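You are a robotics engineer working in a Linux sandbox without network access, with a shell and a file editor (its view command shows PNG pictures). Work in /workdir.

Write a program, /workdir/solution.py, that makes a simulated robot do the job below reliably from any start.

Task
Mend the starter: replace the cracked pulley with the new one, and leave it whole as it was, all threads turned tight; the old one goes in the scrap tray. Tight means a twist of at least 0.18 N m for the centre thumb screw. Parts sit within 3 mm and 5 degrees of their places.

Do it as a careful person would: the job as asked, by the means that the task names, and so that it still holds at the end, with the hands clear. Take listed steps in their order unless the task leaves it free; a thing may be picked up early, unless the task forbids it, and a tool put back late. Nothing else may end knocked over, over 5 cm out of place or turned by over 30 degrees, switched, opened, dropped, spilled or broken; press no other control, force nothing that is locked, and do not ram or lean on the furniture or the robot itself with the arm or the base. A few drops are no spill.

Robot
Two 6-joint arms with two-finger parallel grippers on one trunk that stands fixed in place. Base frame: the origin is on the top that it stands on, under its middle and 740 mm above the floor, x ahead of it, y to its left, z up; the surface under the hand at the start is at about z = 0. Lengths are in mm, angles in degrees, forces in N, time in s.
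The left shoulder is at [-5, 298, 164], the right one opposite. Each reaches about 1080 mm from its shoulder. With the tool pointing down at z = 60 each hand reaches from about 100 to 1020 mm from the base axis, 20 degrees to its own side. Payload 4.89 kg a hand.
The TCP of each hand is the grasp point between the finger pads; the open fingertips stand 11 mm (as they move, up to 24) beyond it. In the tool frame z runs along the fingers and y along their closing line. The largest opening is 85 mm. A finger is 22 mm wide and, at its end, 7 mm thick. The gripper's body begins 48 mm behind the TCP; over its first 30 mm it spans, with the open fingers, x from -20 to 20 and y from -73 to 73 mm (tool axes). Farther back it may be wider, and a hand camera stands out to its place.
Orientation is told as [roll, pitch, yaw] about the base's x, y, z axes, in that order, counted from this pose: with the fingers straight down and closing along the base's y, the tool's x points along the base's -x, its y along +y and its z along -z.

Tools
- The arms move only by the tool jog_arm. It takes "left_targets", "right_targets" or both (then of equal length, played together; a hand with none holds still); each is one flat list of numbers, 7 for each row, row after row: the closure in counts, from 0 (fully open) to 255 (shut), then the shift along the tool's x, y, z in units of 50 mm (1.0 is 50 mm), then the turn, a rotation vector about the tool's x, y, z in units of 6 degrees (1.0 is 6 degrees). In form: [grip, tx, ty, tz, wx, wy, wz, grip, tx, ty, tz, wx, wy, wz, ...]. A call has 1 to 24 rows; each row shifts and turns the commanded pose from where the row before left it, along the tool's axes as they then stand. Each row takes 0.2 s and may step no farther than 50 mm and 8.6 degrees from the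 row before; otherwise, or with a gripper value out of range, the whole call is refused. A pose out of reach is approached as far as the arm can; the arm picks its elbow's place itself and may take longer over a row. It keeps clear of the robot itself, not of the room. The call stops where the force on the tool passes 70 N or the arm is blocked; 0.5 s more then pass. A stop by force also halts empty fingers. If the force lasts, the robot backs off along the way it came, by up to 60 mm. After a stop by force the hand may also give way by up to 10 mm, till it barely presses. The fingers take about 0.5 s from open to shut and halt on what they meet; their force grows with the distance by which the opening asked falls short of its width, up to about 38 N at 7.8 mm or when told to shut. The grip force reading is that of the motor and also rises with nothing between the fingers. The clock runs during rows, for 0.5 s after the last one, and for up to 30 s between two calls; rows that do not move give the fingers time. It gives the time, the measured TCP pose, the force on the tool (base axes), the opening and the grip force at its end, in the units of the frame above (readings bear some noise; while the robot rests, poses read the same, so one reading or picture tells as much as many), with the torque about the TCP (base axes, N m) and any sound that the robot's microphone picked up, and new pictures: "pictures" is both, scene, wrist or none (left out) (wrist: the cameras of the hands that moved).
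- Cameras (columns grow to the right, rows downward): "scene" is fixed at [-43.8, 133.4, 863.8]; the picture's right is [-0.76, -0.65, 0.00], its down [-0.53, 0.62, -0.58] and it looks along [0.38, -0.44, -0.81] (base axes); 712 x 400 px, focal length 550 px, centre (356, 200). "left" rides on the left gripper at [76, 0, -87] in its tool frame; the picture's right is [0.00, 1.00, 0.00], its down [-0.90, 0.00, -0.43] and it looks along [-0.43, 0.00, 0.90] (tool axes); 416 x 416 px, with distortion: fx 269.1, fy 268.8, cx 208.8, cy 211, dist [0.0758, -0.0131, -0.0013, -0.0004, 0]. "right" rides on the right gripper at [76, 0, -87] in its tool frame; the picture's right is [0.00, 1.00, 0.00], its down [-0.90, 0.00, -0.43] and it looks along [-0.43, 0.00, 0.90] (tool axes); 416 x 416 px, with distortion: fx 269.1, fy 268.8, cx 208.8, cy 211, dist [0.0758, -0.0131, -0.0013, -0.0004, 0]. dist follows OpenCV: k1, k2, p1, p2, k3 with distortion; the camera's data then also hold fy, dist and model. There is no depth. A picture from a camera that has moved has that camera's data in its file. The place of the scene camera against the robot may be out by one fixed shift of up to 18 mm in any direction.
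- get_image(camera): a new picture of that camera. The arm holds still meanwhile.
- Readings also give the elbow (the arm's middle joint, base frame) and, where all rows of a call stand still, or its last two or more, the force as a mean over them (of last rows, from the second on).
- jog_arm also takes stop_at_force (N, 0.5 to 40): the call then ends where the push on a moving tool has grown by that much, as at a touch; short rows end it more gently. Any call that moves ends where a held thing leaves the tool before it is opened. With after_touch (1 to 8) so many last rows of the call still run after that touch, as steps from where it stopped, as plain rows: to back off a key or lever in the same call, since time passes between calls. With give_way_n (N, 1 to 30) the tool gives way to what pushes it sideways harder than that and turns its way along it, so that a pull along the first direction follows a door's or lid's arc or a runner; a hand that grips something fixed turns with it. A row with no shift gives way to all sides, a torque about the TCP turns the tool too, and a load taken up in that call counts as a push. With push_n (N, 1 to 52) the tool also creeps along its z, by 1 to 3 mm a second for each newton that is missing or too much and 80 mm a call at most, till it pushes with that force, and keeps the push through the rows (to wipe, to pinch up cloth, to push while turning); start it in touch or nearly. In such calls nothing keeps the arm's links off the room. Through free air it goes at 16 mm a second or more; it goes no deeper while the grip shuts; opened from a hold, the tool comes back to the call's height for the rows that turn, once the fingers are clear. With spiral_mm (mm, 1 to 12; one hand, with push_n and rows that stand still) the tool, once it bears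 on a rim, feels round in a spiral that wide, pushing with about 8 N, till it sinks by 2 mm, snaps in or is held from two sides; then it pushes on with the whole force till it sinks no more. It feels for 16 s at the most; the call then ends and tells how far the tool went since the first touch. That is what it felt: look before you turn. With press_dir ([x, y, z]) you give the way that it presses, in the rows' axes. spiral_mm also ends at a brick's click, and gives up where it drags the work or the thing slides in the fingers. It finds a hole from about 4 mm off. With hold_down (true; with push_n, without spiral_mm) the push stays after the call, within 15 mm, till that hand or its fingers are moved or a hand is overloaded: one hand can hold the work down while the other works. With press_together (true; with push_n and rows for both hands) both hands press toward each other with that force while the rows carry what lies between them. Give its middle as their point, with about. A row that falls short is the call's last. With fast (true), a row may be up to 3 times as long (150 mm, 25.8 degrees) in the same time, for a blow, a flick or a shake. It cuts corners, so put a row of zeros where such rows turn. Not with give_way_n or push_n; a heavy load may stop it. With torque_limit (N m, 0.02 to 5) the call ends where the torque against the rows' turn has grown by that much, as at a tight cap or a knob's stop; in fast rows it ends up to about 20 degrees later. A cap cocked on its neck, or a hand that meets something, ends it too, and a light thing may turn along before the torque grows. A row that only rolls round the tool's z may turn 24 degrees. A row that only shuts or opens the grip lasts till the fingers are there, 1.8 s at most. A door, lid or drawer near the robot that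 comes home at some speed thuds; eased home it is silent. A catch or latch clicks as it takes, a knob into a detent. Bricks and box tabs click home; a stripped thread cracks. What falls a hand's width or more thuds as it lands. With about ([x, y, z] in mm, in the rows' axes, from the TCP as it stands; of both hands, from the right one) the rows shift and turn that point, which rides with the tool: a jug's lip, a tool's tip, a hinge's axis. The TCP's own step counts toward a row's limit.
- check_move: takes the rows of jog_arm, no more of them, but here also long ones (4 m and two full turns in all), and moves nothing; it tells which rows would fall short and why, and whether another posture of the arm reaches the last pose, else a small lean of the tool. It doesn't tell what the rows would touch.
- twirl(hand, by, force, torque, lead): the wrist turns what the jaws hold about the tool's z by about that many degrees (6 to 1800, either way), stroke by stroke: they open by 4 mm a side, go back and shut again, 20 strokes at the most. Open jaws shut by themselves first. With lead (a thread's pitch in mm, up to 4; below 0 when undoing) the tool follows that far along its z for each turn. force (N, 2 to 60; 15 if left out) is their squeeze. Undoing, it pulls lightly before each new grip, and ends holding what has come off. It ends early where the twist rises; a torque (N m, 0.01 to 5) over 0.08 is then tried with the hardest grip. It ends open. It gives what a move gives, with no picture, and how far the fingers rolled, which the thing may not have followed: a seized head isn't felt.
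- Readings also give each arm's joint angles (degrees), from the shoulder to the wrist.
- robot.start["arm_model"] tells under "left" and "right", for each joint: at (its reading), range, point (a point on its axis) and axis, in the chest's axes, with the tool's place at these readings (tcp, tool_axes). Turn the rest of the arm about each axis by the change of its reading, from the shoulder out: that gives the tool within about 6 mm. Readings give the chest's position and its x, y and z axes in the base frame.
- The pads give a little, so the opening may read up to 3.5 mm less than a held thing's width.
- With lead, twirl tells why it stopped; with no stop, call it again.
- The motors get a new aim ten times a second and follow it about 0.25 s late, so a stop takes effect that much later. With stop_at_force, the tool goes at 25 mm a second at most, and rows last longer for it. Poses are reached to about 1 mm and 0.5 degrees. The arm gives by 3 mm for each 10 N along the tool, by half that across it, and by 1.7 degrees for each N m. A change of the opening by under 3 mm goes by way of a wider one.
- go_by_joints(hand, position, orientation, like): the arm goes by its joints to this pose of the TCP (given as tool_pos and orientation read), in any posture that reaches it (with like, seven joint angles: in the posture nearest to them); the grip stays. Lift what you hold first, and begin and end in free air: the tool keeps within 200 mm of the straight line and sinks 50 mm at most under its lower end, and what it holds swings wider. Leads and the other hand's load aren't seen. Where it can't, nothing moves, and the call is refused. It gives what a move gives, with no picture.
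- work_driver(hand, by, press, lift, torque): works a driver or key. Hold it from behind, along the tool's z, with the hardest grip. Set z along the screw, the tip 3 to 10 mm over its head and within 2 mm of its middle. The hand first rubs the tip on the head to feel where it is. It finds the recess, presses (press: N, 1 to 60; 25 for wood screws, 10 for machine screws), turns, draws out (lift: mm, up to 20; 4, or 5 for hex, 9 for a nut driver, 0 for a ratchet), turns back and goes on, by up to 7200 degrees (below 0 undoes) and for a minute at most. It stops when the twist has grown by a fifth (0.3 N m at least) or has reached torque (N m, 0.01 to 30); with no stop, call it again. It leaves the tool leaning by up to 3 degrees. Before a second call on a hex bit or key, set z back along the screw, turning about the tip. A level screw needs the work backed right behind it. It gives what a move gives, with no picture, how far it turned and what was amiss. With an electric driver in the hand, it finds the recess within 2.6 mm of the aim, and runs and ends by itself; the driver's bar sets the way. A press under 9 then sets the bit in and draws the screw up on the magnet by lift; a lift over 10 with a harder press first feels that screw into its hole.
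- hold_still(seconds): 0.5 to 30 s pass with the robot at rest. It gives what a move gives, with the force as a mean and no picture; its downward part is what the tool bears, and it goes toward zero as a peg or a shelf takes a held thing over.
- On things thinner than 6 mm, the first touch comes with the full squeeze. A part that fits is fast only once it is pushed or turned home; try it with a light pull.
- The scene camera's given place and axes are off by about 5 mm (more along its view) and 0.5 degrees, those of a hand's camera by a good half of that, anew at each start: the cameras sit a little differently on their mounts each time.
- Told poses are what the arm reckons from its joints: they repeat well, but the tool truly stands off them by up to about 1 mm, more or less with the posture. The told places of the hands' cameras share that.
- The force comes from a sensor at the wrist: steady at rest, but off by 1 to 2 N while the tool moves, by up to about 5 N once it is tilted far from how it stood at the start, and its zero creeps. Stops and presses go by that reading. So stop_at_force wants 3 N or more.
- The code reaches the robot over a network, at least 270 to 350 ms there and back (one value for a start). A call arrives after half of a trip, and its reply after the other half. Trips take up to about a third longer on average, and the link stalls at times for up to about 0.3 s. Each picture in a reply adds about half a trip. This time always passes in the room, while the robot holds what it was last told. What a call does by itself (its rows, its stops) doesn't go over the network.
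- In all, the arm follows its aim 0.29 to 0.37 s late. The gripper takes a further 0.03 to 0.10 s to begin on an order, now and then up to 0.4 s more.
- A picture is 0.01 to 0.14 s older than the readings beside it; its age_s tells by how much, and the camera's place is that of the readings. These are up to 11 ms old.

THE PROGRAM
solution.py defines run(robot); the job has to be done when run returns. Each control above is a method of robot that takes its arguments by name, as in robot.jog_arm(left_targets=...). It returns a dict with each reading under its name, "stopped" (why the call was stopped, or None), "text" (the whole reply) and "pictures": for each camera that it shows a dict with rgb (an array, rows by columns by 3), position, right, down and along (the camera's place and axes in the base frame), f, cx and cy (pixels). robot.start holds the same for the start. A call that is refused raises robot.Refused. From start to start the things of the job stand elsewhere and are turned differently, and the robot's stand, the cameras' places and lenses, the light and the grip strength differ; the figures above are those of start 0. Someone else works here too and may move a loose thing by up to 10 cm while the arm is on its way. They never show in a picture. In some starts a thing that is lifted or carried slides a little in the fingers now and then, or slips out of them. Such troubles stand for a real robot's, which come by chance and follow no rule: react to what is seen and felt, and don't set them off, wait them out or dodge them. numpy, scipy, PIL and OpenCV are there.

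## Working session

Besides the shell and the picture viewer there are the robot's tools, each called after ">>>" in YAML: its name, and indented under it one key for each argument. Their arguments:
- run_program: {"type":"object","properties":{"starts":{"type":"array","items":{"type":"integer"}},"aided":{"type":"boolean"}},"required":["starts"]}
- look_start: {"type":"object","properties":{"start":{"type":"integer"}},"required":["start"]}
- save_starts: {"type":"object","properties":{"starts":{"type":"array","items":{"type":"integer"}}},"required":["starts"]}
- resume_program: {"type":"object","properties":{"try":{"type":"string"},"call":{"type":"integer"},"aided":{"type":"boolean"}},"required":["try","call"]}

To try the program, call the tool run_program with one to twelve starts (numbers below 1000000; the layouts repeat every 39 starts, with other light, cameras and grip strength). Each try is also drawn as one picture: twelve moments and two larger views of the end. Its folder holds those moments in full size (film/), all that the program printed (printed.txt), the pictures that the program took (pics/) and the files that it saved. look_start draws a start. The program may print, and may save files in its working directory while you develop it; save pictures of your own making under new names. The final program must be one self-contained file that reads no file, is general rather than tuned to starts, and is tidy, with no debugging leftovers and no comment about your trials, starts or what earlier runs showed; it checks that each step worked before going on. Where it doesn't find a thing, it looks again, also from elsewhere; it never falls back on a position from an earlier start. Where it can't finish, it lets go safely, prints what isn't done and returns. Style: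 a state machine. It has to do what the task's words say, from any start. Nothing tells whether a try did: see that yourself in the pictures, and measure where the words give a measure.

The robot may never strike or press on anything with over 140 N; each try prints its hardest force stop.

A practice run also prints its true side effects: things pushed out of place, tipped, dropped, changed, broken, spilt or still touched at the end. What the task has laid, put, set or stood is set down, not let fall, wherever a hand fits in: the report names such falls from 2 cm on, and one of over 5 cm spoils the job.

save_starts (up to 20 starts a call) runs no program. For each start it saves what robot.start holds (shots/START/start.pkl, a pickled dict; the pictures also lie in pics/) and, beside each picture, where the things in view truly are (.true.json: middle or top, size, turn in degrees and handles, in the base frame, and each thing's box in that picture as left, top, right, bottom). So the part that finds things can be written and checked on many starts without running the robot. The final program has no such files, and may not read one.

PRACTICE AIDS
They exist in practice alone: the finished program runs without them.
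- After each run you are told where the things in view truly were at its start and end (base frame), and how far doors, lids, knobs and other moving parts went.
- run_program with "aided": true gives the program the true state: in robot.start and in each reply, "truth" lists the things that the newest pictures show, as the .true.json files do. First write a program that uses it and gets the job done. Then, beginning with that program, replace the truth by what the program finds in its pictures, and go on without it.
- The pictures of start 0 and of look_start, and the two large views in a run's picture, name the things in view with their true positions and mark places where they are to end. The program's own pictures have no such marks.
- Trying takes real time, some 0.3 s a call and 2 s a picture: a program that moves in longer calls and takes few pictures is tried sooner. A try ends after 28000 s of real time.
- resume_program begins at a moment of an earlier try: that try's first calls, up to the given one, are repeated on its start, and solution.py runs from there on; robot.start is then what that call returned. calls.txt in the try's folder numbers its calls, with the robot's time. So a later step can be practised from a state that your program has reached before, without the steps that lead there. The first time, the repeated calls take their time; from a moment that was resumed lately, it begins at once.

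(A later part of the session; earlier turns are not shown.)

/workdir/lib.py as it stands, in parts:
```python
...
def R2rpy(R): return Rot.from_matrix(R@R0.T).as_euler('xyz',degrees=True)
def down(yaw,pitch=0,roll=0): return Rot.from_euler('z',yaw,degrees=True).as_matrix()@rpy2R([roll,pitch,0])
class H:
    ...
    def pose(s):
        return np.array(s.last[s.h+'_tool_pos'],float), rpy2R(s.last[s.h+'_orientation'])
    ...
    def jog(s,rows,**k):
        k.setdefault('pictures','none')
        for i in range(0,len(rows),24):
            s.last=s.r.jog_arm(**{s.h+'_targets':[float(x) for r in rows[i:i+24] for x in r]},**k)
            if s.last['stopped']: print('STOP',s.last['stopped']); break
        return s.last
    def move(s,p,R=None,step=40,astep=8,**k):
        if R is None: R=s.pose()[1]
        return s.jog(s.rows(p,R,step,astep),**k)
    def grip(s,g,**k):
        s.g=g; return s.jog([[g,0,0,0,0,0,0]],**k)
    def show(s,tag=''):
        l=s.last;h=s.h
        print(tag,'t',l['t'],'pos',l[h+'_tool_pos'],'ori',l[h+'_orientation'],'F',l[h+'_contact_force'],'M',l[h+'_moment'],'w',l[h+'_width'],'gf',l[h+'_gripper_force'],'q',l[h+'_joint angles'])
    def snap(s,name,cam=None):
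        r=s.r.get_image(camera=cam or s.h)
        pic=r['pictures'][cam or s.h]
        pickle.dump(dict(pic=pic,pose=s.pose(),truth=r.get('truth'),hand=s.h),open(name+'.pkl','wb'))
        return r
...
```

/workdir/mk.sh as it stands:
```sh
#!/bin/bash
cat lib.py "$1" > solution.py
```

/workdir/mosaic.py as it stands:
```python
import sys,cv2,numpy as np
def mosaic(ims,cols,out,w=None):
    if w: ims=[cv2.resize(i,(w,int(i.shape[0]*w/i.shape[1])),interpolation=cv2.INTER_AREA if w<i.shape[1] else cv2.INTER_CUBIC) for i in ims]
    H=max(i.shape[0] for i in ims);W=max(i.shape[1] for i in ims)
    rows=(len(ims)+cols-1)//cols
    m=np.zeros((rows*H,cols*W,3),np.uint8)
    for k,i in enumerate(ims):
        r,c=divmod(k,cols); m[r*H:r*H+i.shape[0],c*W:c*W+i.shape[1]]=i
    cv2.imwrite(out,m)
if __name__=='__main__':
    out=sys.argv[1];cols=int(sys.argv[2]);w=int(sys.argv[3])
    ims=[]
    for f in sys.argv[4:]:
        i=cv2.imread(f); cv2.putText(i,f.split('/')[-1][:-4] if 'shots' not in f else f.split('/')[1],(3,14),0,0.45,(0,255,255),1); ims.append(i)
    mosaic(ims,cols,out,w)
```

View /workdir/runs/006_start2/film.png

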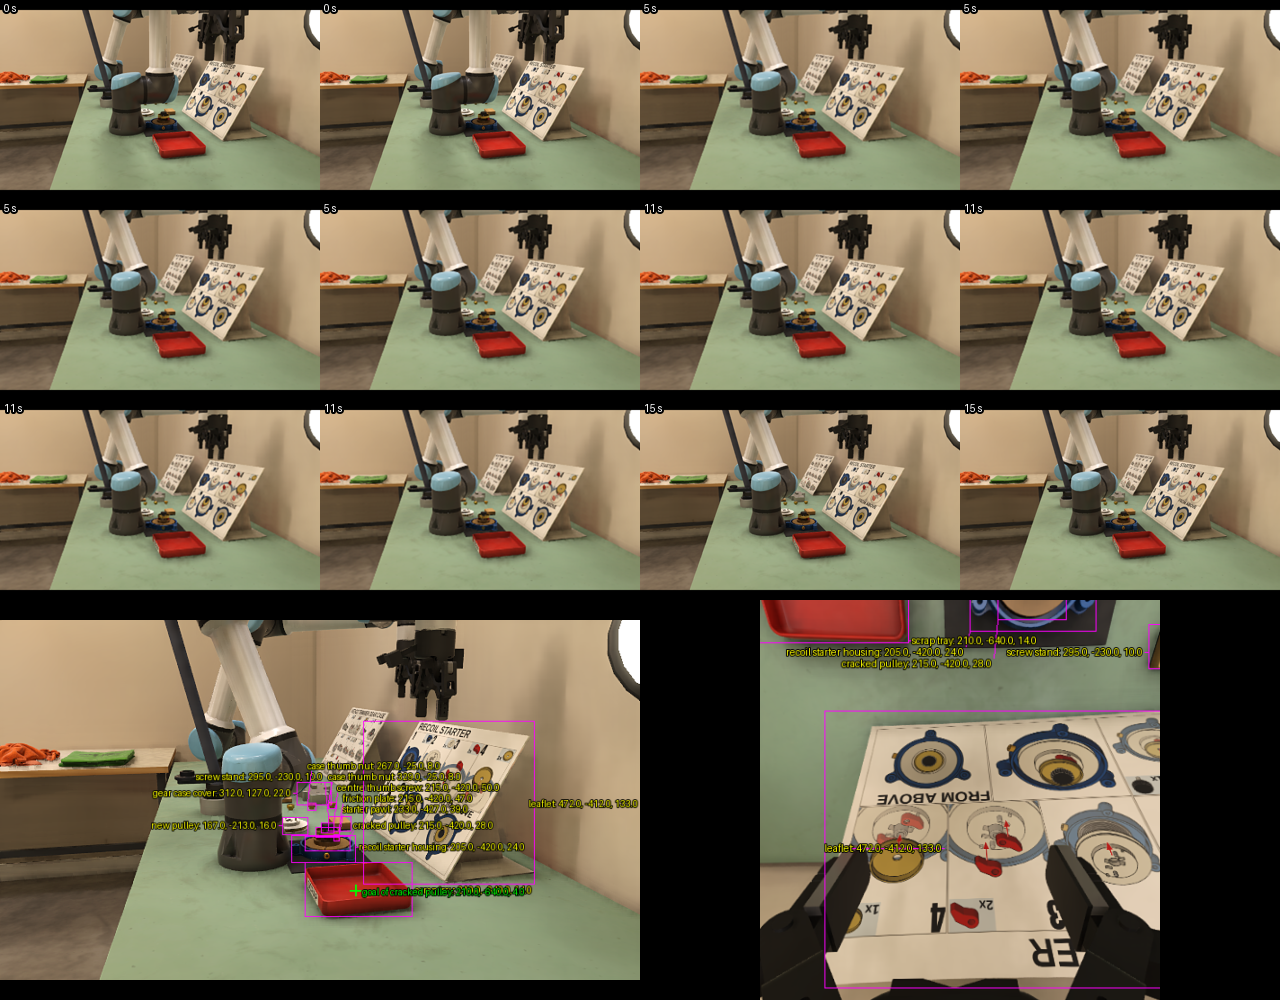

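```bash
cd /workdir; cat >> lib.py <<'E'
def chk(h,p,R):
    p0,Ra=h.pose()
    rows=[]
    for (pp,RR) in zip(p,R):
        rv=Rot.from_matrix(Ra.T@RR).as_rotvec()
        rows.append([0,*(Ra.T@(np.array(pp)-p0)/50),*(np.degrees(rv)/6)])
        p0,Ra=np.array(pp,float),RR
    try:
        x=h.r.check_move(**{h.h+'_targets':[float(v) for r in rows for v in r]})
    except h.r.Refused as e:
        return 'REF '+str(e)
    return x['text']
def swing(h,base,ang,rad,z):
    p,R=h.pose(); b=np.array(base,float)
    a0=math.degrees(math.atan2(p[1]-b[1],p[0]-b[0])); r0=np.linalg.norm(p[:2]-b); y0=R2rpy(R)[2]
    n=int(abs(ang-a0)/4)+3; rows=[]; st=(p,R)
    for i in range(1,n+1):
        t=i/n; a=a0+(ang-a0)*t; rr=r0+(rad-r0)*t
        q=np.array([b[0]+rr*math.cos(math.radians(a)),b[1]+rr*math.sin(math.radians(a)),p[2]+(z-p[2])*t]); RR=down(y0+a-a0)
        rows+=h.rows(q,RR,step=48,start=st); st=(q,RR)
    return h.jog(rows)
E
cat > e3.py <<'E'
def run(robot):
    r=H(robot,'right'); l=H(robot,'left')
    swing(r,(60,-420),-150,520,330); r.show()
    r.snap('r1'); r.snap('s1','scene')
    l.last=r.last
    l.move([280,-150,250],down(0)); l.show(); l.snap('l1')
    l.move([260,-300,150],down(0)); l.show(); l.snap('l2');r.snap('s2','scene')
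    for z in (150,90,40):
      for yaw in (-170,-135,-90,-45,0,45,90,135,170):
        x=chk(l,[[260,-300,150],[260,-300,150],[260,-300,z],[215,-420,z]],[down(yaw/2)]+[down(yaw)]*3)
        print(z,yaw,x[:150])
    print(l.last['text'])
E
./mk.sh e3.py
```

```text
(no output)
```

>>> run_program:
  starts: [10]

```text
start 10: the program ran to its end; ended at 21 s after 35 calls; force stops 0; side effects: none; picture: runs/007_start10/film.png
truly, at the start (base frame, mm): recoil starter housing middle [205.0, -420.0, 24.0], turned -90.0 degrees; new pulley middle [29.0, -268.0, 16.0], turned 74.0 degrees; friction plate middle [215.0, -420.0, 47.0], turned -90.0 degrees; centre thumb screw middle [215.0, -420.0, 50.0], turned -90.0 degrees; cracked pulley middle [215.0, -420.0, 28.0], turned -90.0 degrees; scrap top [210.0, -640.0, 4.0], turned -90.0 degrees; case thumb nut middle [329.0, -25.0, 8.0], turned -90.0 degrees; case thumb nut middle [267.0, -25.0, 8.0], turned -90.0 degrees; gear case cover middle [312.0, 127.0, 22.0], turned -90.0 degrees; screw stand middle [295.0, -230.0, 10.0], turned -90.0 degrees; scrap tray middle [210.0, -640.0, 14.0], turned -90.0 degrees; throttle lockout lever middle [68.0, -1186.0, 10.0], turned -84.0 degrees; upper handle shell middle [223.0, -1218.0, 7.0], turned -86.0 degrees; pin block middle [205.0, 140.0, 7.0], turned -90.0 degrees; leaflet middle [438.0, -405.0, 133.0], turned -91.0 degrees
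truly, at the end (base frame, mm): recoil starter housing middle [205.0, -420.0, 24.0], turned -90.0 degrees; new pulley middle [29.0, -268.0, 16.0], turned 74.0 degrees; starter pawl middle [197.0, -413.0, 39.0], turned 90.0 degrees; friction plate middle [215.0, -420.0, 47.0], turned -90.0 degrees; centre thumb screw middle [215.0, -420.0, 50.0], turned -90.0 degrees; cracked pulley middle [215.0, -420.0, 28.0], turned -90.0 degrees; scrap top [210.0, -640.0, 4.0], turned -90.0 degrees; screw stand middle [295.0, -230.0, 10.0], turned -90.0 degrees; leaflet middle [438.0, -405.0, 133.0], turned -91.0 degrees; scrap tray middle [210.0, -640.0, 14.0], turned -90.0 degrees
y 2.0 mm and 24.0 degrees; another posture of the ar
150 170 left hand would fall short: row 2, 3, 4 (row 2: joint 6 at its end (1 is at the shoulder); short by 1.0 mm and 59.0 degrees; another posture of the ar
90 -170 every row is in reach
90 -135 every row is in reach
90 -90 every row is in reach
90 -45 every row is in reach
90 0 left hand would fall short: row 4 (row 4: the arm would meet the other arm; short by 40.0 mm and 0.0 degrees; no clear posture reaches the last pose f
90 45 every row is in reach
90 90 every row is in reach
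90 135 left hand would fall short: row 2, 3, 4 (row 2: joint 6 at its end (1 is at the shoulder); short by 2.0 mm and 24.0 degrees; another posture of the ar
90 170 left hand would fall short: row 2, 3, 4 (row 2: joint 6 at its end (1 is at the shoulder); short by 1.0 mm and 59.0 degrees; another posture of the ar
40 -170 every row is in reach
40 -135 every row is in reach
40 -90 left hand would fall short: row 4 (row 4: the arm would meet the robot's body; short by 22.0 mm and 0.0 degrees; no clear posture reaches the last pos
40 -45 every row is in reach
40 0 left hand would fall short: row 4 (row 4: the arm would meet the other arm; short by 44.0 mm and 0.0 degrees; no clear posture reaches the last pose f
40 45 every row is in reach
40 90 left hand would fall short: row 4 (row 4: the arm would meet the robot's body; short by 22.0 mm and 0.0 degrees; no clear posture reaches the last pos
40 135 left hand would fall short: row 2, 3, 4 (row 2: joint 6 at its end (1 is at the shoulder); short by 2.0 mm and 24.0 degrees; another posture of the ar
40 170 left hand would fall short: row 2, 3, 4 (row 2: joint 6 at its end (1 is at the shoulder); short by 1.0 mm and 59.0 degrees; another posture of the ar
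t: 10.8
left_tool_pos: [260.7, -300.0, 149.5]
left_orientation: [0.2, 0.0, -0.1]
left_contact_force: [1.4, 0.3, 0.4]
left_moment: [-0.05, 0.18, 0.01]
left_width: 85.1
left_gripper_force: 0.0
left_joint angles: [64.1, 37.6, 0.0, 68.4, 105.9, 90.1, 64.0]
left_elbow: [167.0, 182.8, 501.0]
right_tool_pos: [-390.0, -679.9, 328.6]
right_orientation: [0.2, 0.0, -75.9]
right_contact_force: [0.5, 0.5, 0.3]
right_moment: [-0.07, 0.07, 0.0]
right_width: 85.1
right_gripper_force: 0.0
right_joint angles: [-165.0, 1.5, 0.0, 91.1, 92.4, 90.0, -89.1]
right_elbow: [51.0, -430.0, 589.3]
left joints allow a turn about the tool's z of: [240.0, -110.0]
chest position: [0.1, 0.1, 163.9]
chest axes: [[1.0, 0.0, 0.0], [0.0, 1.0, 0.0], [0.0, 0.0, 1.0]]
```

```bash
cd /workdir; cut -c1-150 runs/007_start10/printed.txt | head -14; python3 mosaic.py v/m.png 2 712 $(ls runs/007_start10/pics/*.png | tail -5)
```

```text
 t 5.2 pos [-390.1, -679.6, 328.6] ori [0.3, -0.2, -75.9] F [0.4, 0.3, -0.5] M [-0.02, 0.04, 0.0] w 85.1 gf 0.1 q [-165.1, 1.5, 0.0, 91.1, 92.3, 89.8,
 t 8.4 pos [279.4, -150.0, 249.8] ori [0.1, 0.0, -0.1] F [0.1, 0.8, 0.3] M [-0.11, -0.01, 0.02] w 85.1 gf 0.1 q [56.3, 15.4, 0.0, 86.7, 102.0, 90.1, 5
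 t 10.8 pos [260.7, -300.0, 149.5] ori [0.2, 0.0, -0.1] F [1.4, 0.3, 0.4] M [-0.05, 0.18, 0.01] w 85.1 gf 0.0 q [64.1, 37.6, 0.0, 68.4, 105.9, 90.1, 6
150 -170 every row is in reach
150 -135 every row is in reach
150 -90 left hand would fall short: row 4 (row 4: the arm would meet the other arm; short by 11.0 mm and 0.0 degrees; no clear posture reaches the las
150 -45 every row is in reach
150 0 every row is in reach
150 45 every row is in reach
150 90 left hand would fall short: row 4 (row 4: the arm would meet the other arm; short by 11.0 mm and 0.0 degrees; no clear posture reaches the last
150 135 left hand would fall short: row 2, 3, 4 (row 2: joint 6 at its end (1 is at the shoulder); short by 2.0 mm and 24.0 degrees; another posture o
150 170 left hand would fall short: row 2, 3, 4 (row 2: joint 6 at its end (1 is at the shoulder); short by 1.0 mm and 59.0 degrees; another posture o
90 -170 every row is in reach
90 -135 every row is in reach
```

View /workdir/v/m.png

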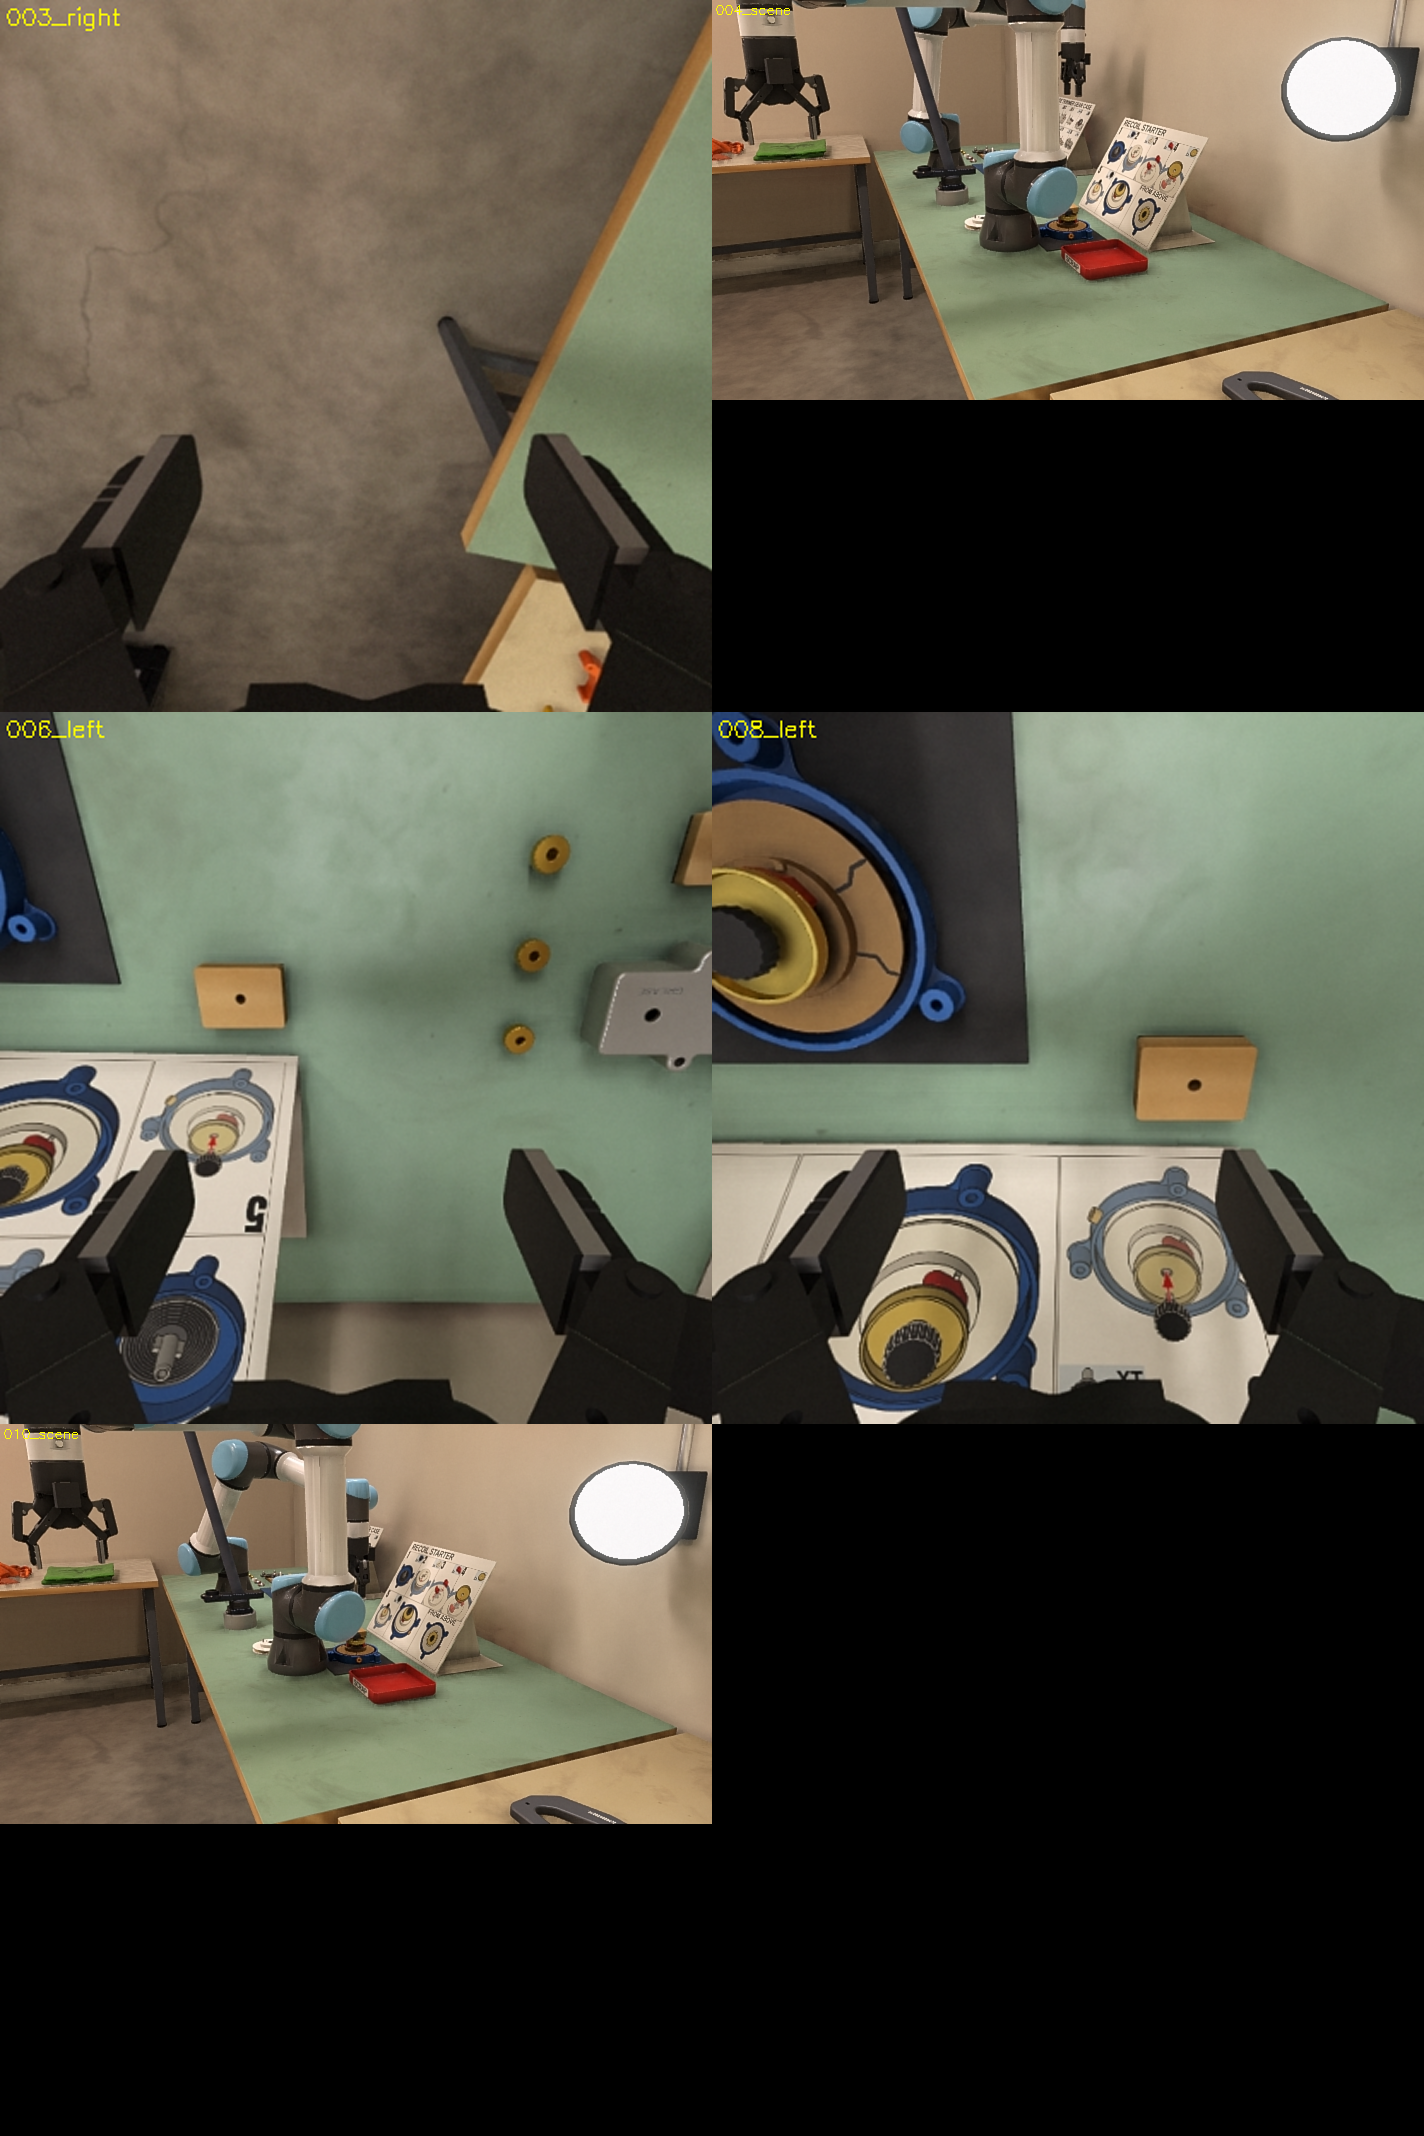

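```bash
cd /workdir; cat >> lib.py <<'E'
def goto(h,p,yaw,step=40,**k):
    p0,R=h.pose(); y0=getattr(h,'yaw',None)
    if y0 is None: y0=R2rpy(R)[2]
    y0=y0+((R2rpy(R)[2]-y0+180)%360-180)
    n=max(1,int(math.ceil(abs(yaw-y0)/120))); rows=[]; st=(p0,R)
    for i in range(1,n+1):
        q=p0+(np.array(p)-p0)*i/n; RR=down(y0+(yaw-y0)*i/n)
        rows+=h.rows(q,RR,step=step,start=st); st=(q,RR)
    h.yaw=yaw
    x=h.jog(rows+[[h.g,0,0,0,0,0,0]],**k)
    if 'out of reach' in x['text']: print([t for t in x['text'].split('\n') if 'reach' in t])
    return x
def camat(xy,z,yaw,back=76):
    return [xy[0]+back*math.cos(math.radians(yaw)),xy[1]+back*math.sin(math.radians(yaw)),z]
E
cat > e4.py <<'E'
def run(robot):
    r=H(robot,'right'); l=H(robot,'left')
    r.move([400,-600,330]); 
    swing(r,(60,-420),-150,520,330); r.show()
    l.last=r.last
    goto(l,[250,-200,200],0)
    goto(l,[160,-200,50],0)
    for g in (0,50,90,130,175,200,220,255):
        l.grip(g); l.jog([[g,0,0,0,0,0,0]]*2)
        goto(l,[160,-200,30],0)
        l.move([160,-200,5],down(0),step=1.2,stop_at_force=3); l.show(f'g{g}')
        goto(l,[160,-200,40],0)
        l.snap(f'f{g}')
    l.grip(0)
    goto(l,[160,-200,120],0)
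    c=(267,-160)
    k=0
    for yaw in (90,30,-30,-90,-150,-210):
        for back,z in ((10,55),(60,50)):
            goto(l,camat(c,z,yaw,back),yaw); l.show(); l.snap(f'np{k}'); k+=1
    goto(l,[260,-200,130],-210)
    c=(315,-320);k=0
    for yaw in (-210,-150,-90,-30,30,90):
        for back,z in ((10,90),(55,90)):
            goto(l,camat(c,z,yaw,back),yaw); l.show(); l.snap(f'st{k}'); k+=1
E
./mk.sh e4.py
```

```text
(no output)
```

>>> run_program:
  starts: [11]
  aided: true

```text
start 11: the program ran to its end; ended at 157 s after 104 calls; force stops 0; side effects: none; picture: runs/008_start11/film.png
truly, at the start (base frame, mm): recoil starter housing middle [305.0, -320.0, 24.0], turned -90.0 degrees; new pulley middle [267.0, -160.0, 16.0], turned 95.0 degrees; starter pawl middle [333.0, -327.0, 39.0], turned -90.0 degrees; starter pawl middle [297.0, -313.0, 39.0], turned 90.0 degrees; friction plate middle [315.0, -320.0, 47.0], turned -90.0 degrees; centre thumb screw middle [315.0, -320.0, 50.0], turned -90.0 degrees; cracked pulley middle [315.0, -320.0, 28.0], turned -90.0 degrees; scrap top [310.0, -540.0, 4.0], turned -90.0 degrees; leaflet middle [590.0, -343.0, 133.0], turned -95.0 degrees; scrap tray middle [310.0, -540.0, 14.0], turned -90.0 degrees; case thumb nut middle [429.0, 75.0, 8.0], turned -90.0 degrees; screw stand middle [395.0, -130.0, 10.0], turned -90.0 degrees; gear case cover middle [412.0, 227.0, 22.0], turned -90.0 degrees
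truly, at the end (base frame, mm): recoil starter housing middle [305.0, -320.0, 24.0], turned -90.0 degrees; new pulley middle [267.0, -160.0, 16.0], turned 95.0 degrees; friction plate middle [315.0, -320.0, 47.0], turned -90.0 degrees; centre thumb screw middle [315.0, -320.0, 50.0], turned -90.0 degrees; cracked pulley middle [315.0, -320.0, 28.0], turned -90.0 degrees; scrap top [310.0, -540.0, 4.0], turned -90.0 degrees; screw stand middle [395.0, -130.0, 10.0], turned -90.0 degrees; leaflet middle [590.0, -343.0, 133.0], turned -95.0 degrees; scrap tray middle [310.0, -540.0, 14.0], turned -90.0 degrees
0.1, -0.2, -150.4] F [-0.2, 0.7, 0.1] M [-0.09, -0.04, 0.0] w 85.2 gf 0.2 q [58.7, 27.5, 0.0, 101.0, 128.4, 89.8, -91.7]
 t 117.0 pos [215.6, -190.4, 49.4] ori [-0.1, 0.0, -149.8] F [-0.3, 0.4, 0.3] M [-0.07, -0.03, 0.01] w 85.2 gf 0.0 q [63.4, 29.3, 0.0, 98.9, 128.1, 90.0, -86.3]
 t 120.4 pos [257.7, -154.8, 55.9] ori [-0.3, 0.1, 150.0] F [0.0, 0.1, 0.1] M [-0.04, -0.01, 0.0] w 85.2 gf 0.1 q [58.4, 26.4, 0.0, 102.6, 129.0, 90.3, -151.6]
 t 122.7 pos [215.4, -130.0, 49.5] ori [0.2, 0.0, 150.0] F [0.0, 0.3, 0.1] M [-0.06, 0.01, -0.01] w 85.2 gf 0.0 q [60.6, 22.9, 0.0, 109.4, 132.4, 89.9, -149.4]
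 t 126.9 pos [305.6, -315.0, 89.9] ori [0.0, 0.1, 150.1] F [-0.5, 0.2, 0.0] M [-0.05, -0.06, 0.0] w 85.2 gf 0.1 q [61.6, 44.1, 0.0, 66.4, 110.5, 90.1, -148.4]
 t 129.1 pos [267.6, -292.0, 90.6] ori [0.0, 0.2, 150.1] F [0.3, -0.1, 0.4] M [0.02, 0.04, -0.02] w 85.2 gf 0.1 q [63.4, 39.6, 0.0, 74.4, 114.1, 90.1, -146.6]
 t 132.4 pos [306.2, -325.9, 90.0] ori [-0.2, 0.0, -149.9] F [-0.3, 0.1, 0.4] M [-0.01, -0.02, 0.0] w 85.2 gf 0.0 q [61.9, 45.7, 0.0, 63.3, 108.9, 90.0, -88.0]
 t 134.7 pos [267.2, -347.0, 89.5] ori [0.2, 0.0, -150.5] F [0.2, 0.0, 0.3] M [-0.01, 0.04, 0.01] w 85.2 gf 0.0 q [65.2, 46.9, 0.0, 61.5, 108.6, 90.1, -85.3]
 t 138.1 pos [315.2, -329.5, 90.6] ori [-0.2, -0.1, -89.8] F [-0.3, 0.1, 0.0] M [-0.03, -0.03, 0.02] w 85.2 gf 0.0 q [61.4, 46.5, 0.0, 61.9, 108.4, 89.8, -28.4]
 t 140.2 pos [314.5, -375.0, 89.5] ori [0.2, 0.3, -89.9] F [0.2, 0.0, 0.3] M [-0.01, 0.03, 0.0] w 85.2 gf 0.1 q [63.1, 53.6, 0.0, 48.9, 102.3, 90.3, -26.8]
 t 143.5 pos [324.6, -325.2, 89.4] ori [0.0, 0.0, -30.1] F [0.2, 0.7, -0.2] M [-0.11, 0.01, -0.01] w 85.2 gf 0.0 q [60.7, 46.4, 0.0, 62.2, 108.6, 90.0, 30.6]
 t 145.6 pos [362.3, -347.5, 90.4] ori [0.0, 0.1, -30.2] F [-0.4, 0.2, 0.6] M [-0.05, -0.05, 0.01] w 85.2 gf 0.0 q [59.1, 51.7, 0.0, 52.2, 103.9, 90.0, 29.0]
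 t 148.9 pos [323.8, -315.5, 90.3] ori [-0.3, 0.0, 30.2] F [0.1, 0.1, 0.3] M [-0.04, 0.0, -0.01] w 85.2 gf 0.0 q [60.4, 44.9, 0.0, 65.0, 110.1, 90.0, 90.6]
 t 151.0 pos [362.2, -291.8, 89.8] ori [0.2, 0.1, 30.1] F [-0.4, 0.1, 0.1] M [-0.03, -0.05, 0.0] w 85.2 gf 0.1 q [57.0, 44.0, 0.0, 66.4, 110.2, 89.9, 87.1]
 t 154.4 pos [315.1, -310.1, 89.7] ori [0.1, 0.2, 89.9] F [0.0, 0.1, 0.3] M [-0.02, 0.02, -0.01] w 85.2 gf 0.1 q [60.7, 43.9, 0.0, 66.8, 110.8, 89.8, 150.7]
 t 156.5 pos [314.7, -265.4, 90.0] ori [-0.3, -0.1, 89.9] F [0.0, 0.4, 0.2] M [-0.06, -0.01, -0.01] w 85.2 gf 0.0 q [59.2, 38.3, 0.0, 76.6, 115.0, 90.3, 149.1]
```

```bash
cd /workdir; grep "^g\|STOP" runs/008_start11/printed.txt | cut -c1-170; cat > pm.py <<'E'
import sys,pickle,cv2,numpy as np
from mosaic import mosaic
out=sys.argv[1];cols=int(sys.argv[2]);w=int(sys.argv[3])
ims=[]
for f in sys.argv[4:]:
    i=np.ascontiguousarray(pickle.load(open(f,'rb'))['pic']['rgb'][:,:,::-1]); cv2.putText(i,f.split('/')[-1][:-4],(3,14),0,0.45,(0,255,255),1); ims.append(i)
mosaic(ims,cols,out,w)
E
D=runs/008_start11; python3 pm.py v/m.png 4 416 $D/f{0,130,200,255}.pkl $D/np{0,1,4,5}.pkl $D/st{0,1,4,5}.pkl
```

```text
STOP stopped in row 18 (left hand): the force on the tool changed by as much as was asked; the commanded pose now lies on the row's line, as far along as the tool got
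g0 t 23.9 pos [160.2, -200.8, 11.3] ori [-0.1, 0.0, 0.0] F [-0.1, 0.0, 0.6] M [0.02, -0.02, -0.02] w 85.2 gf 0.1 q [68.5, 32.6, 0.0, 100.8, 133.4, 90.0, 68.5]
STOP stopped in row 13 (left hand): the force on the tool changed by as much as was asked; the commanded pose now lies on the row's line, as far along as the tool got
g50 t 33.4 pos [159.8, -200.4, 17.2] ori [-0.1, 0.0, 0.0] F [0.1, 0.1, 0.4] M [0.0, 0.02, 0.01] w 68.5 gf 0.2 q [68.5, 32.0, 0.0, 100.6, 132.7, 90.0, 68.6]
STOP stopped in row 10 (left hand): the force on the tool changed by as much as was asked; the commanded pose now lies on the row's line, as far along as the tool got
g90 t 42.4 pos [159.5, -200.3, 20.4] ori [0.0, -0.2, 0.0] F [0.3, -0.1, 0.1] M [0.03, 0.05, 0.0] w 55.2 gf 0.0 q [68.6, 31.7, 0.0, 100.5, 132.3, 90.2, 68.7]
STOP stopped in row 8 (left hand): the force on the tool changed by as much as was asked; the commanded pose now lies on the row's line, as far along as the tool got
g130 t 50.9 pos [160.3, -199.7, 22.9] ori [0.0, 0.5, 0.0] F [-0.5, -0.1, 0.1] M [0.03, -0.05, 0.0] w 41.2 gf 0.1 q [68.3, 31.4, 0.0, 100.4, 131.6, 89.6, 68.3]
STOP stopped in row 7 (left hand): the force on the tool changed by as much as was asked; the commanded pose now lies on the row's line, as far along as the tool got
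g175 t 59.3 pos [160.2, -200.0, 24.3] ori [-0.1, -0.2, 0.0] F [0.1, 0.2, 0.8] M [-0.03, 0.04, 0.0] w 26.5 gf 0.0 q [68.6, 31.3, 0.0, 100.5, 131.9, 90.2, 68.6]
STOP stopped in row 6 (left hand): the force on the tool changed by as much as was asked; the commanded pose now lies on the row's line, as far along as the tool got
g200 t 67.5 pos [160.6, -200.3, 24.8] ori [-0.1, -0.2, 0.0] F [-0.2, -0.1, 0.5] M [-0.01, -0.02, -0.01] w 18.5 gf 0.0 q [68.6, 31.3, 0.0, 100.4, 131.8, 90.2, 68.6]
STOP stopped in row 7 (left hand): the force on the tool changed by as much as was asked; the commanded pose now lies on the row's line, as far along as the tool got
g220 t 75.8 pos [159.4, -199.5, 24.9] ori [0.0, -0.2, 0.0] F [0.0, 0.1, 0.5] M [0.0, -0.02, 0.0] w 11.2 gf 0.0 q [68.6, 31.2, 0.0, 100.5, 131.8, 90.2, 68.6]
STOP stopped in row 7 (left hand): the force on the tool changed by as much as was asked; the commanded pose now lies on the row's line, as far along as the tool got
g255 t 84.1 pos [159.7, -199.7, 24.6] ori [0.1, 0.5, 0.0] F [0.1, 0.5, 0.9] M [-0.04, 0.04, 0.01] w 0.0 gf 22.9 q [68.4, 31.3, 0.0, 100.3, 131.3, 89.6, 68.4]
```

View /workdir/v/m.png

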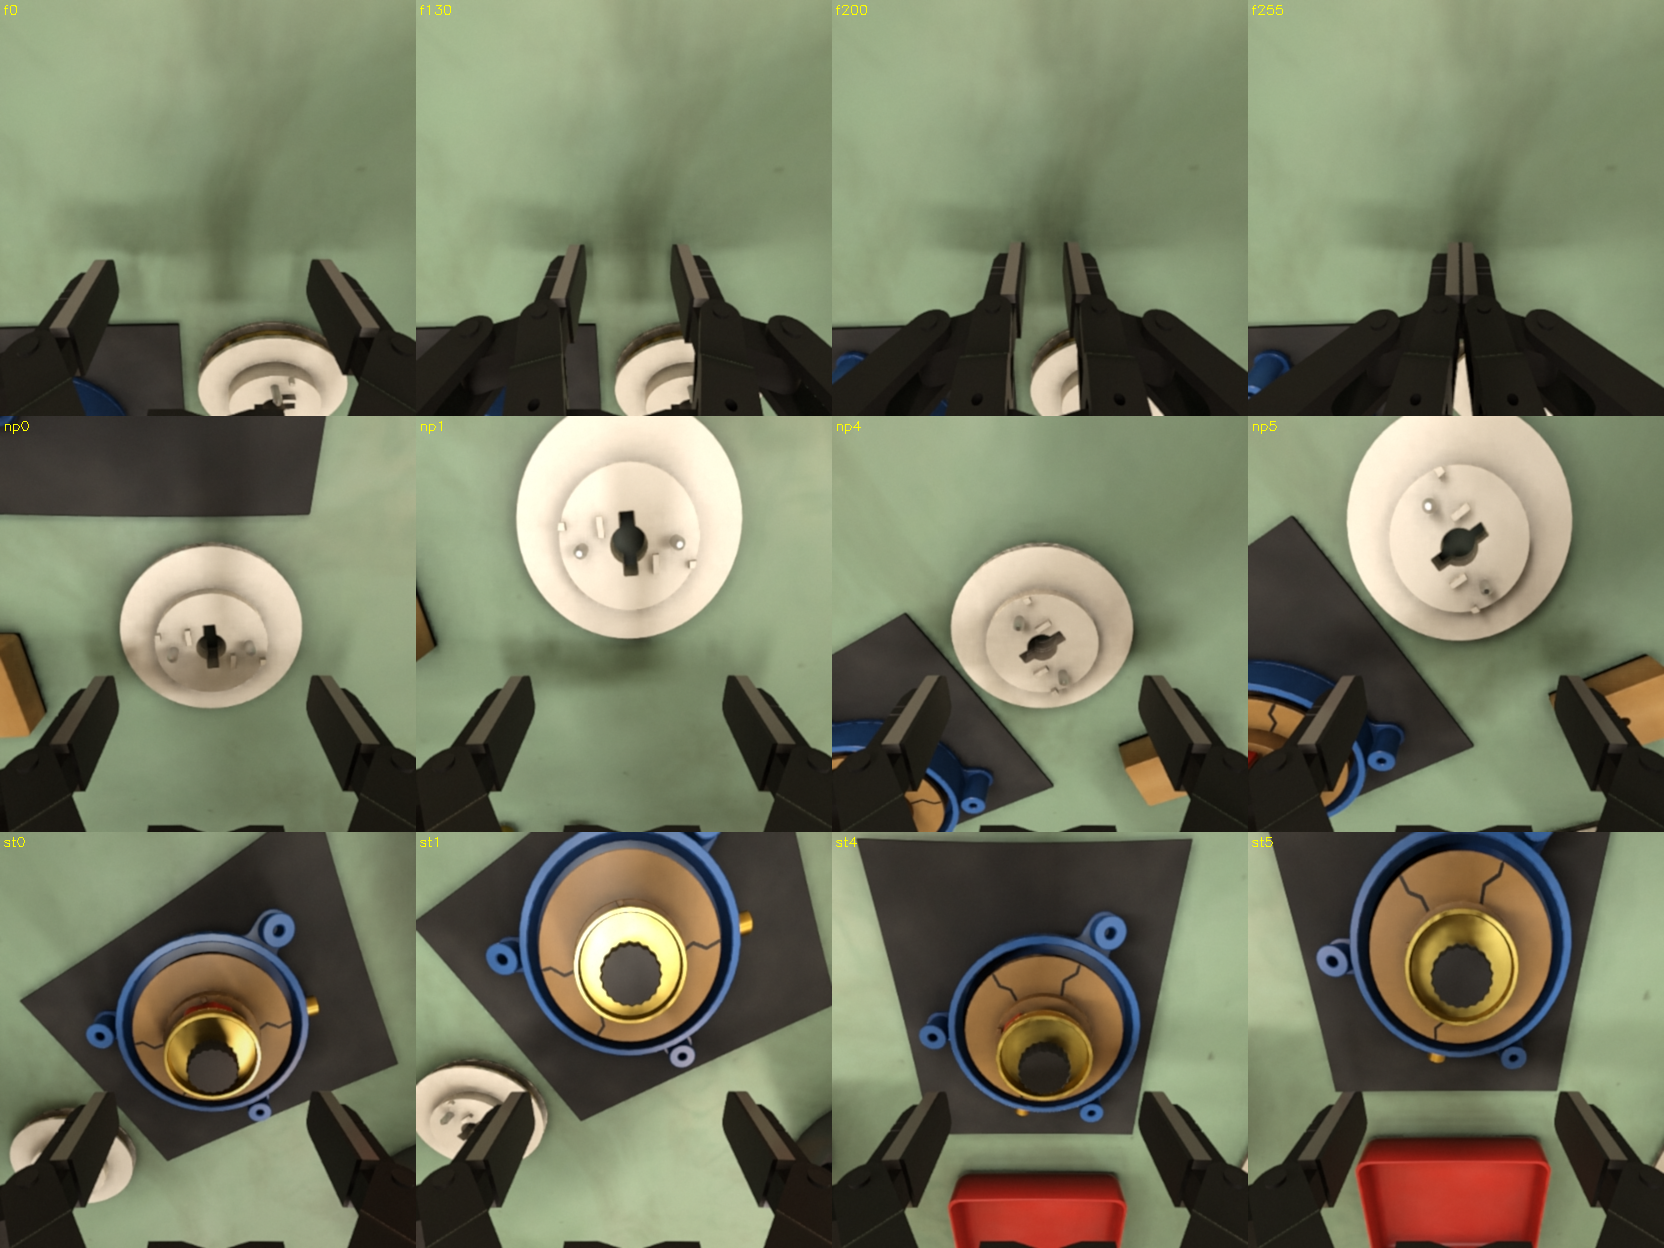

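```bash
cd /workdir; cat >> lib.py <<'E'
def brief(x,hand='left'):
    return ' | '.join(t for t in x['text'].split('\n') if not t.startswith(('left_','right_','chest','t:')))
def tr(x,names=('recoil starter housing','new pulley','starter pawl','cracked pulley','friction plate','centre thumb screw')):
    for t in x.get('truth') or []:
        if t['name'] in names: print('   T',t['name'],t['centre'],'yaw',t['yaw'],'tilt',t['tilt'],t['foot_top_z'])
E
cat > e5.py <<'E'
def run(robot):
    r=H(robot,'right'); l=H(robot,'left')
    r.move([400,-600,330]); 
    swing(r,(60,-420),-150,520,330)
    l.last=r.last
    goto(l,[315,-200,200],-90); l.show()
    goto(l,[315,-320,110],-180); l.show()
    for d in ([1,0,0],[1,0,0],[1,0,0],[-1,0,0],[-1,0,0],[-1,0,0],[0,.3,0],[0,.3,0],[0,.3,0],[0,-.3,0],[0,-.3,0],[0,-.3,0],[0,0,0],[0,0,10],[0,0,-10],[10,0,0],[-10,0,0],[0,10,0],[0,-10,0],[0,0,0]):
        l.jog([[0,*(np.array(d)/50),0,0,0]]); l.show(str(d))
    l.grip(130)
    goto(l,[315,-320,95],-180); l.show()
    goto(l,[315,-320,81],-180); l.show()
    tr(l.snap('a'))
    l.last=robot.twirl(hand='left',by=-360,force=20,lead=-1.0,torque=0.6); l.show(); print(brief(l.last))
    tr(l.snap('b'))
    l.last=robot.twirl(hand='left',by=-1800,force=15,lead=-1.0); l.show(); print(brief(l.last))
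    tr(l.snap('c'))
E
./mk.sh e5.py
```

```text
(no output)
```

>>> run_program:
  starts: [11]
  aided: true

```text
start 11: the program ran to its end; ended at 136 s after 33 calls; force stops 0; side effects: none; picture: runs/009_start11/film.png
truly, at the start (base frame, mm): recoil starter housing middle [305.0, -320.0, 24.0], turned -90.0 degrees; new pulley middle [267.0, -160.0, 16.0], turned 95.0 degrees; starter pawl middle [333.0, -327.0, 39.0], turned -90.0 degrees; starter pawl middle [297.0, -313.0, 39.0], turned 90.0 degrees; friction plate middle [315.0, -320.0, 47.0], turned -90.0 degrees; centre thumb screw middle [315.0, -320.0, 50.0], turned -90.0 degrees; cracked pulley middle [315.0, -320.0, 28.0], turned -90.0 degrees; scrap top [310.0, -540.0, 4.0], turned -90.0 degrees; leaflet middle [590.0, -343.0, 133.0], turned -95.0 degrees; scrap tray middle [310.0, -540.0, 14.0], turned -90.0 degrees; case thumb nut middle [429.0, 75.0, 8.0], turned -90.0 degrees; screw stand middle [395.0, -130.0, 10.0], turned -90.0 degrees; gear case cover middle [412.0, 227.0, 22.0], turned -90.0 degrees
truly, at the end (base frame, mm): recoil starter housing middle [301.0, -321.0, 24.0], turned -82.0 degrees; new pulley middle [267.0, -160.0, 16.0], turned 95.0 degrees; starter pawl middle [329.0, -324.0, 39.0], turned -82.0 degrees; starter pawl middle [293.0, -315.0, 39.0], turned 98.0 degrees; friction plate middle [311.0, -320.0, 47.0], turned -82.0 degrees; centre thumb screw middle [311.0, -320.0, 54.0], turned 0.0 degrees; cracked pulley middle [311.0, -320.0, 28.0], turned -82.0 degrees; scrap top [310.0, -540.0, 4.0], turned -90.0 degrees; scrap tray middle [310.0, -540.0, 14.0], turned -90.0 degrees; leaflet middle [590.0, -343.0, 133.0],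 turned -95.0 degrees
0.1, 0.5, 179.8] F [0.1, 0.0, 0.1] M [0.01, 0.01, -0.01] w 85.2 gf 0.1 q [61.2, 44.2, 0.0, 62.9, 107.4, 90.4, -118.9]
[0, 0, 0] t 41.1 pos [315.3, -320.8, 111.1] ori [0.0, 0.5, 179.8] F [0.2, -0.2, -0.1] M [0.04, 0.02, -0.01] w 85.2 gf 0.0 q [61.3, 44.3, 0.0, 62.8, 107.3, 90.4, -118.9]
 t 44.0 pos [315.3, -319.0, 94.7] ori [0.3, 0.0, -179.7] F [-0.1, -0.2, 0.1] M [0.02, 0.0, -0.02] w 42.0 gf 0.0 q [61.0, 44.8, 0.0, 64.5, 109.5, 89.9, -118.6]
 t 45.4 pos [315.0, -320.4, 81.6] ori [-0.1, -0.3, 179.8] F [-0.4, 0.1, 0.1] M [-0.02, -0.05, 0.01] w 42.0 gf 0.1 q [61.1, 45.9, 0.0, 64.5, 110.1, 89.8, -119.1]
   T recoil starter housing [305.0, -320.0, 24.0] yaw -90.0 tilt 0 [3.0, 45.0]
   T new pulley [267.0, -160.0, 16.0] yaw 95.0 tilt 0 [0.0, 32.0]
   T starter pawl [333.0, -327.0, 39.0] yaw -90.0 tilt 0 [34.0, 44.0]
   T starter pawl [297.0, -313.0, 39.0] yaw 90.0 tilt 0 [34.0, 44.0]
   T friction plate [315.0, -320.0, 47.0] yaw -90.0 tilt 0 [40.0, 54.0]
   T centre thumb screw [315.0, -320.0, 50.0] yaw -90.0 tilt 0 [35.0, 66.0]
   T cracked pulley [315.0, -320.0, 28.0] yaw -90.0 tilt 0 [12.0, 44.0]
 t 71.2 pos [313.4, -319.5, 83.0] ori [-0.2, 0.3, -0.3] F [0.2, 0.2, 0.1] M [-0.03, 0.03, 0.0] w 38.5 gf 0.1 q [61.1, 45.4, 0.0, 65.1, 110.6, 89.7, 60.8]
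fingers rolled: -360.0 | strokes: 3
   T recoil starter housing [303.0, -320.0, 24.0] yaw -87.0 tilt 0 [3.0, 45.0]
   T new pulley [267.0, -160.0, 16.0] yaw 95.0 tilt 0 [0.0, 32.0]
   T starter pawl [331.0, -325.0, 39.0] yaw -87.0 tilt 0 [34.0, 44.0]
   T starter pawl [295.0, -313.0, 39.0] yaw 93.0 tilt 0 [34.0, 44.0]
   T friction plate [313.0, -319.0, 47.0] yaw -87.0 tilt 0 [40.0, 54.0]
   T centre thumb screw [313.0, -319.0, 51.0] yaw -90.0 tilt 0 [36.0, 67.0]
   T cracked pulley [313.0, -319.0, 28.0] yaw -87.0 tilt 0 [12.0, 44.0]
 t 135.5 pos [311.2, -319.6, 87.0] ori [-0.1, 0.2, 89.7] F [0.3, 0.1, 0.4] M [-0.03, 0.04, 0.01] w 38.5 gf 0.0 q [61.3, 45.0, 0.0, 65.2, 110.5, 90.0, 151.1]
fingers rolled: -810.0 | strokes: 6
   T recoil starter housing [301.0, -321.0, 24.0] yaw -82.0 tilt 0 [3.0, 45.0]
   T new pulley [267.0, -160.0, 16.0] yaw 95.0 tilt 0 [0.0, 32.0]
   T starter pawl [329.0, -324.0, 39.0] yaw -82.0 tilt 0 [34.0, 44.0]
   T starter pawl [293.0, -315.0, 39.0] yaw 98.0 tilt 0 [34.0, 44.0]
   T friction plate [311.0, -320.0, 47.0] yaw -82.0 tilt 0 [40.0, 54.0]
   T centre thumb screw [311.0, -320.0, 54.0] yaw 0.0 tilt 0 [38.0, 69.0]
   T cracked pulley [311.0, -320.0, 28.0] yaw -82.0 tilt 0 [12.0, 44.0]
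```

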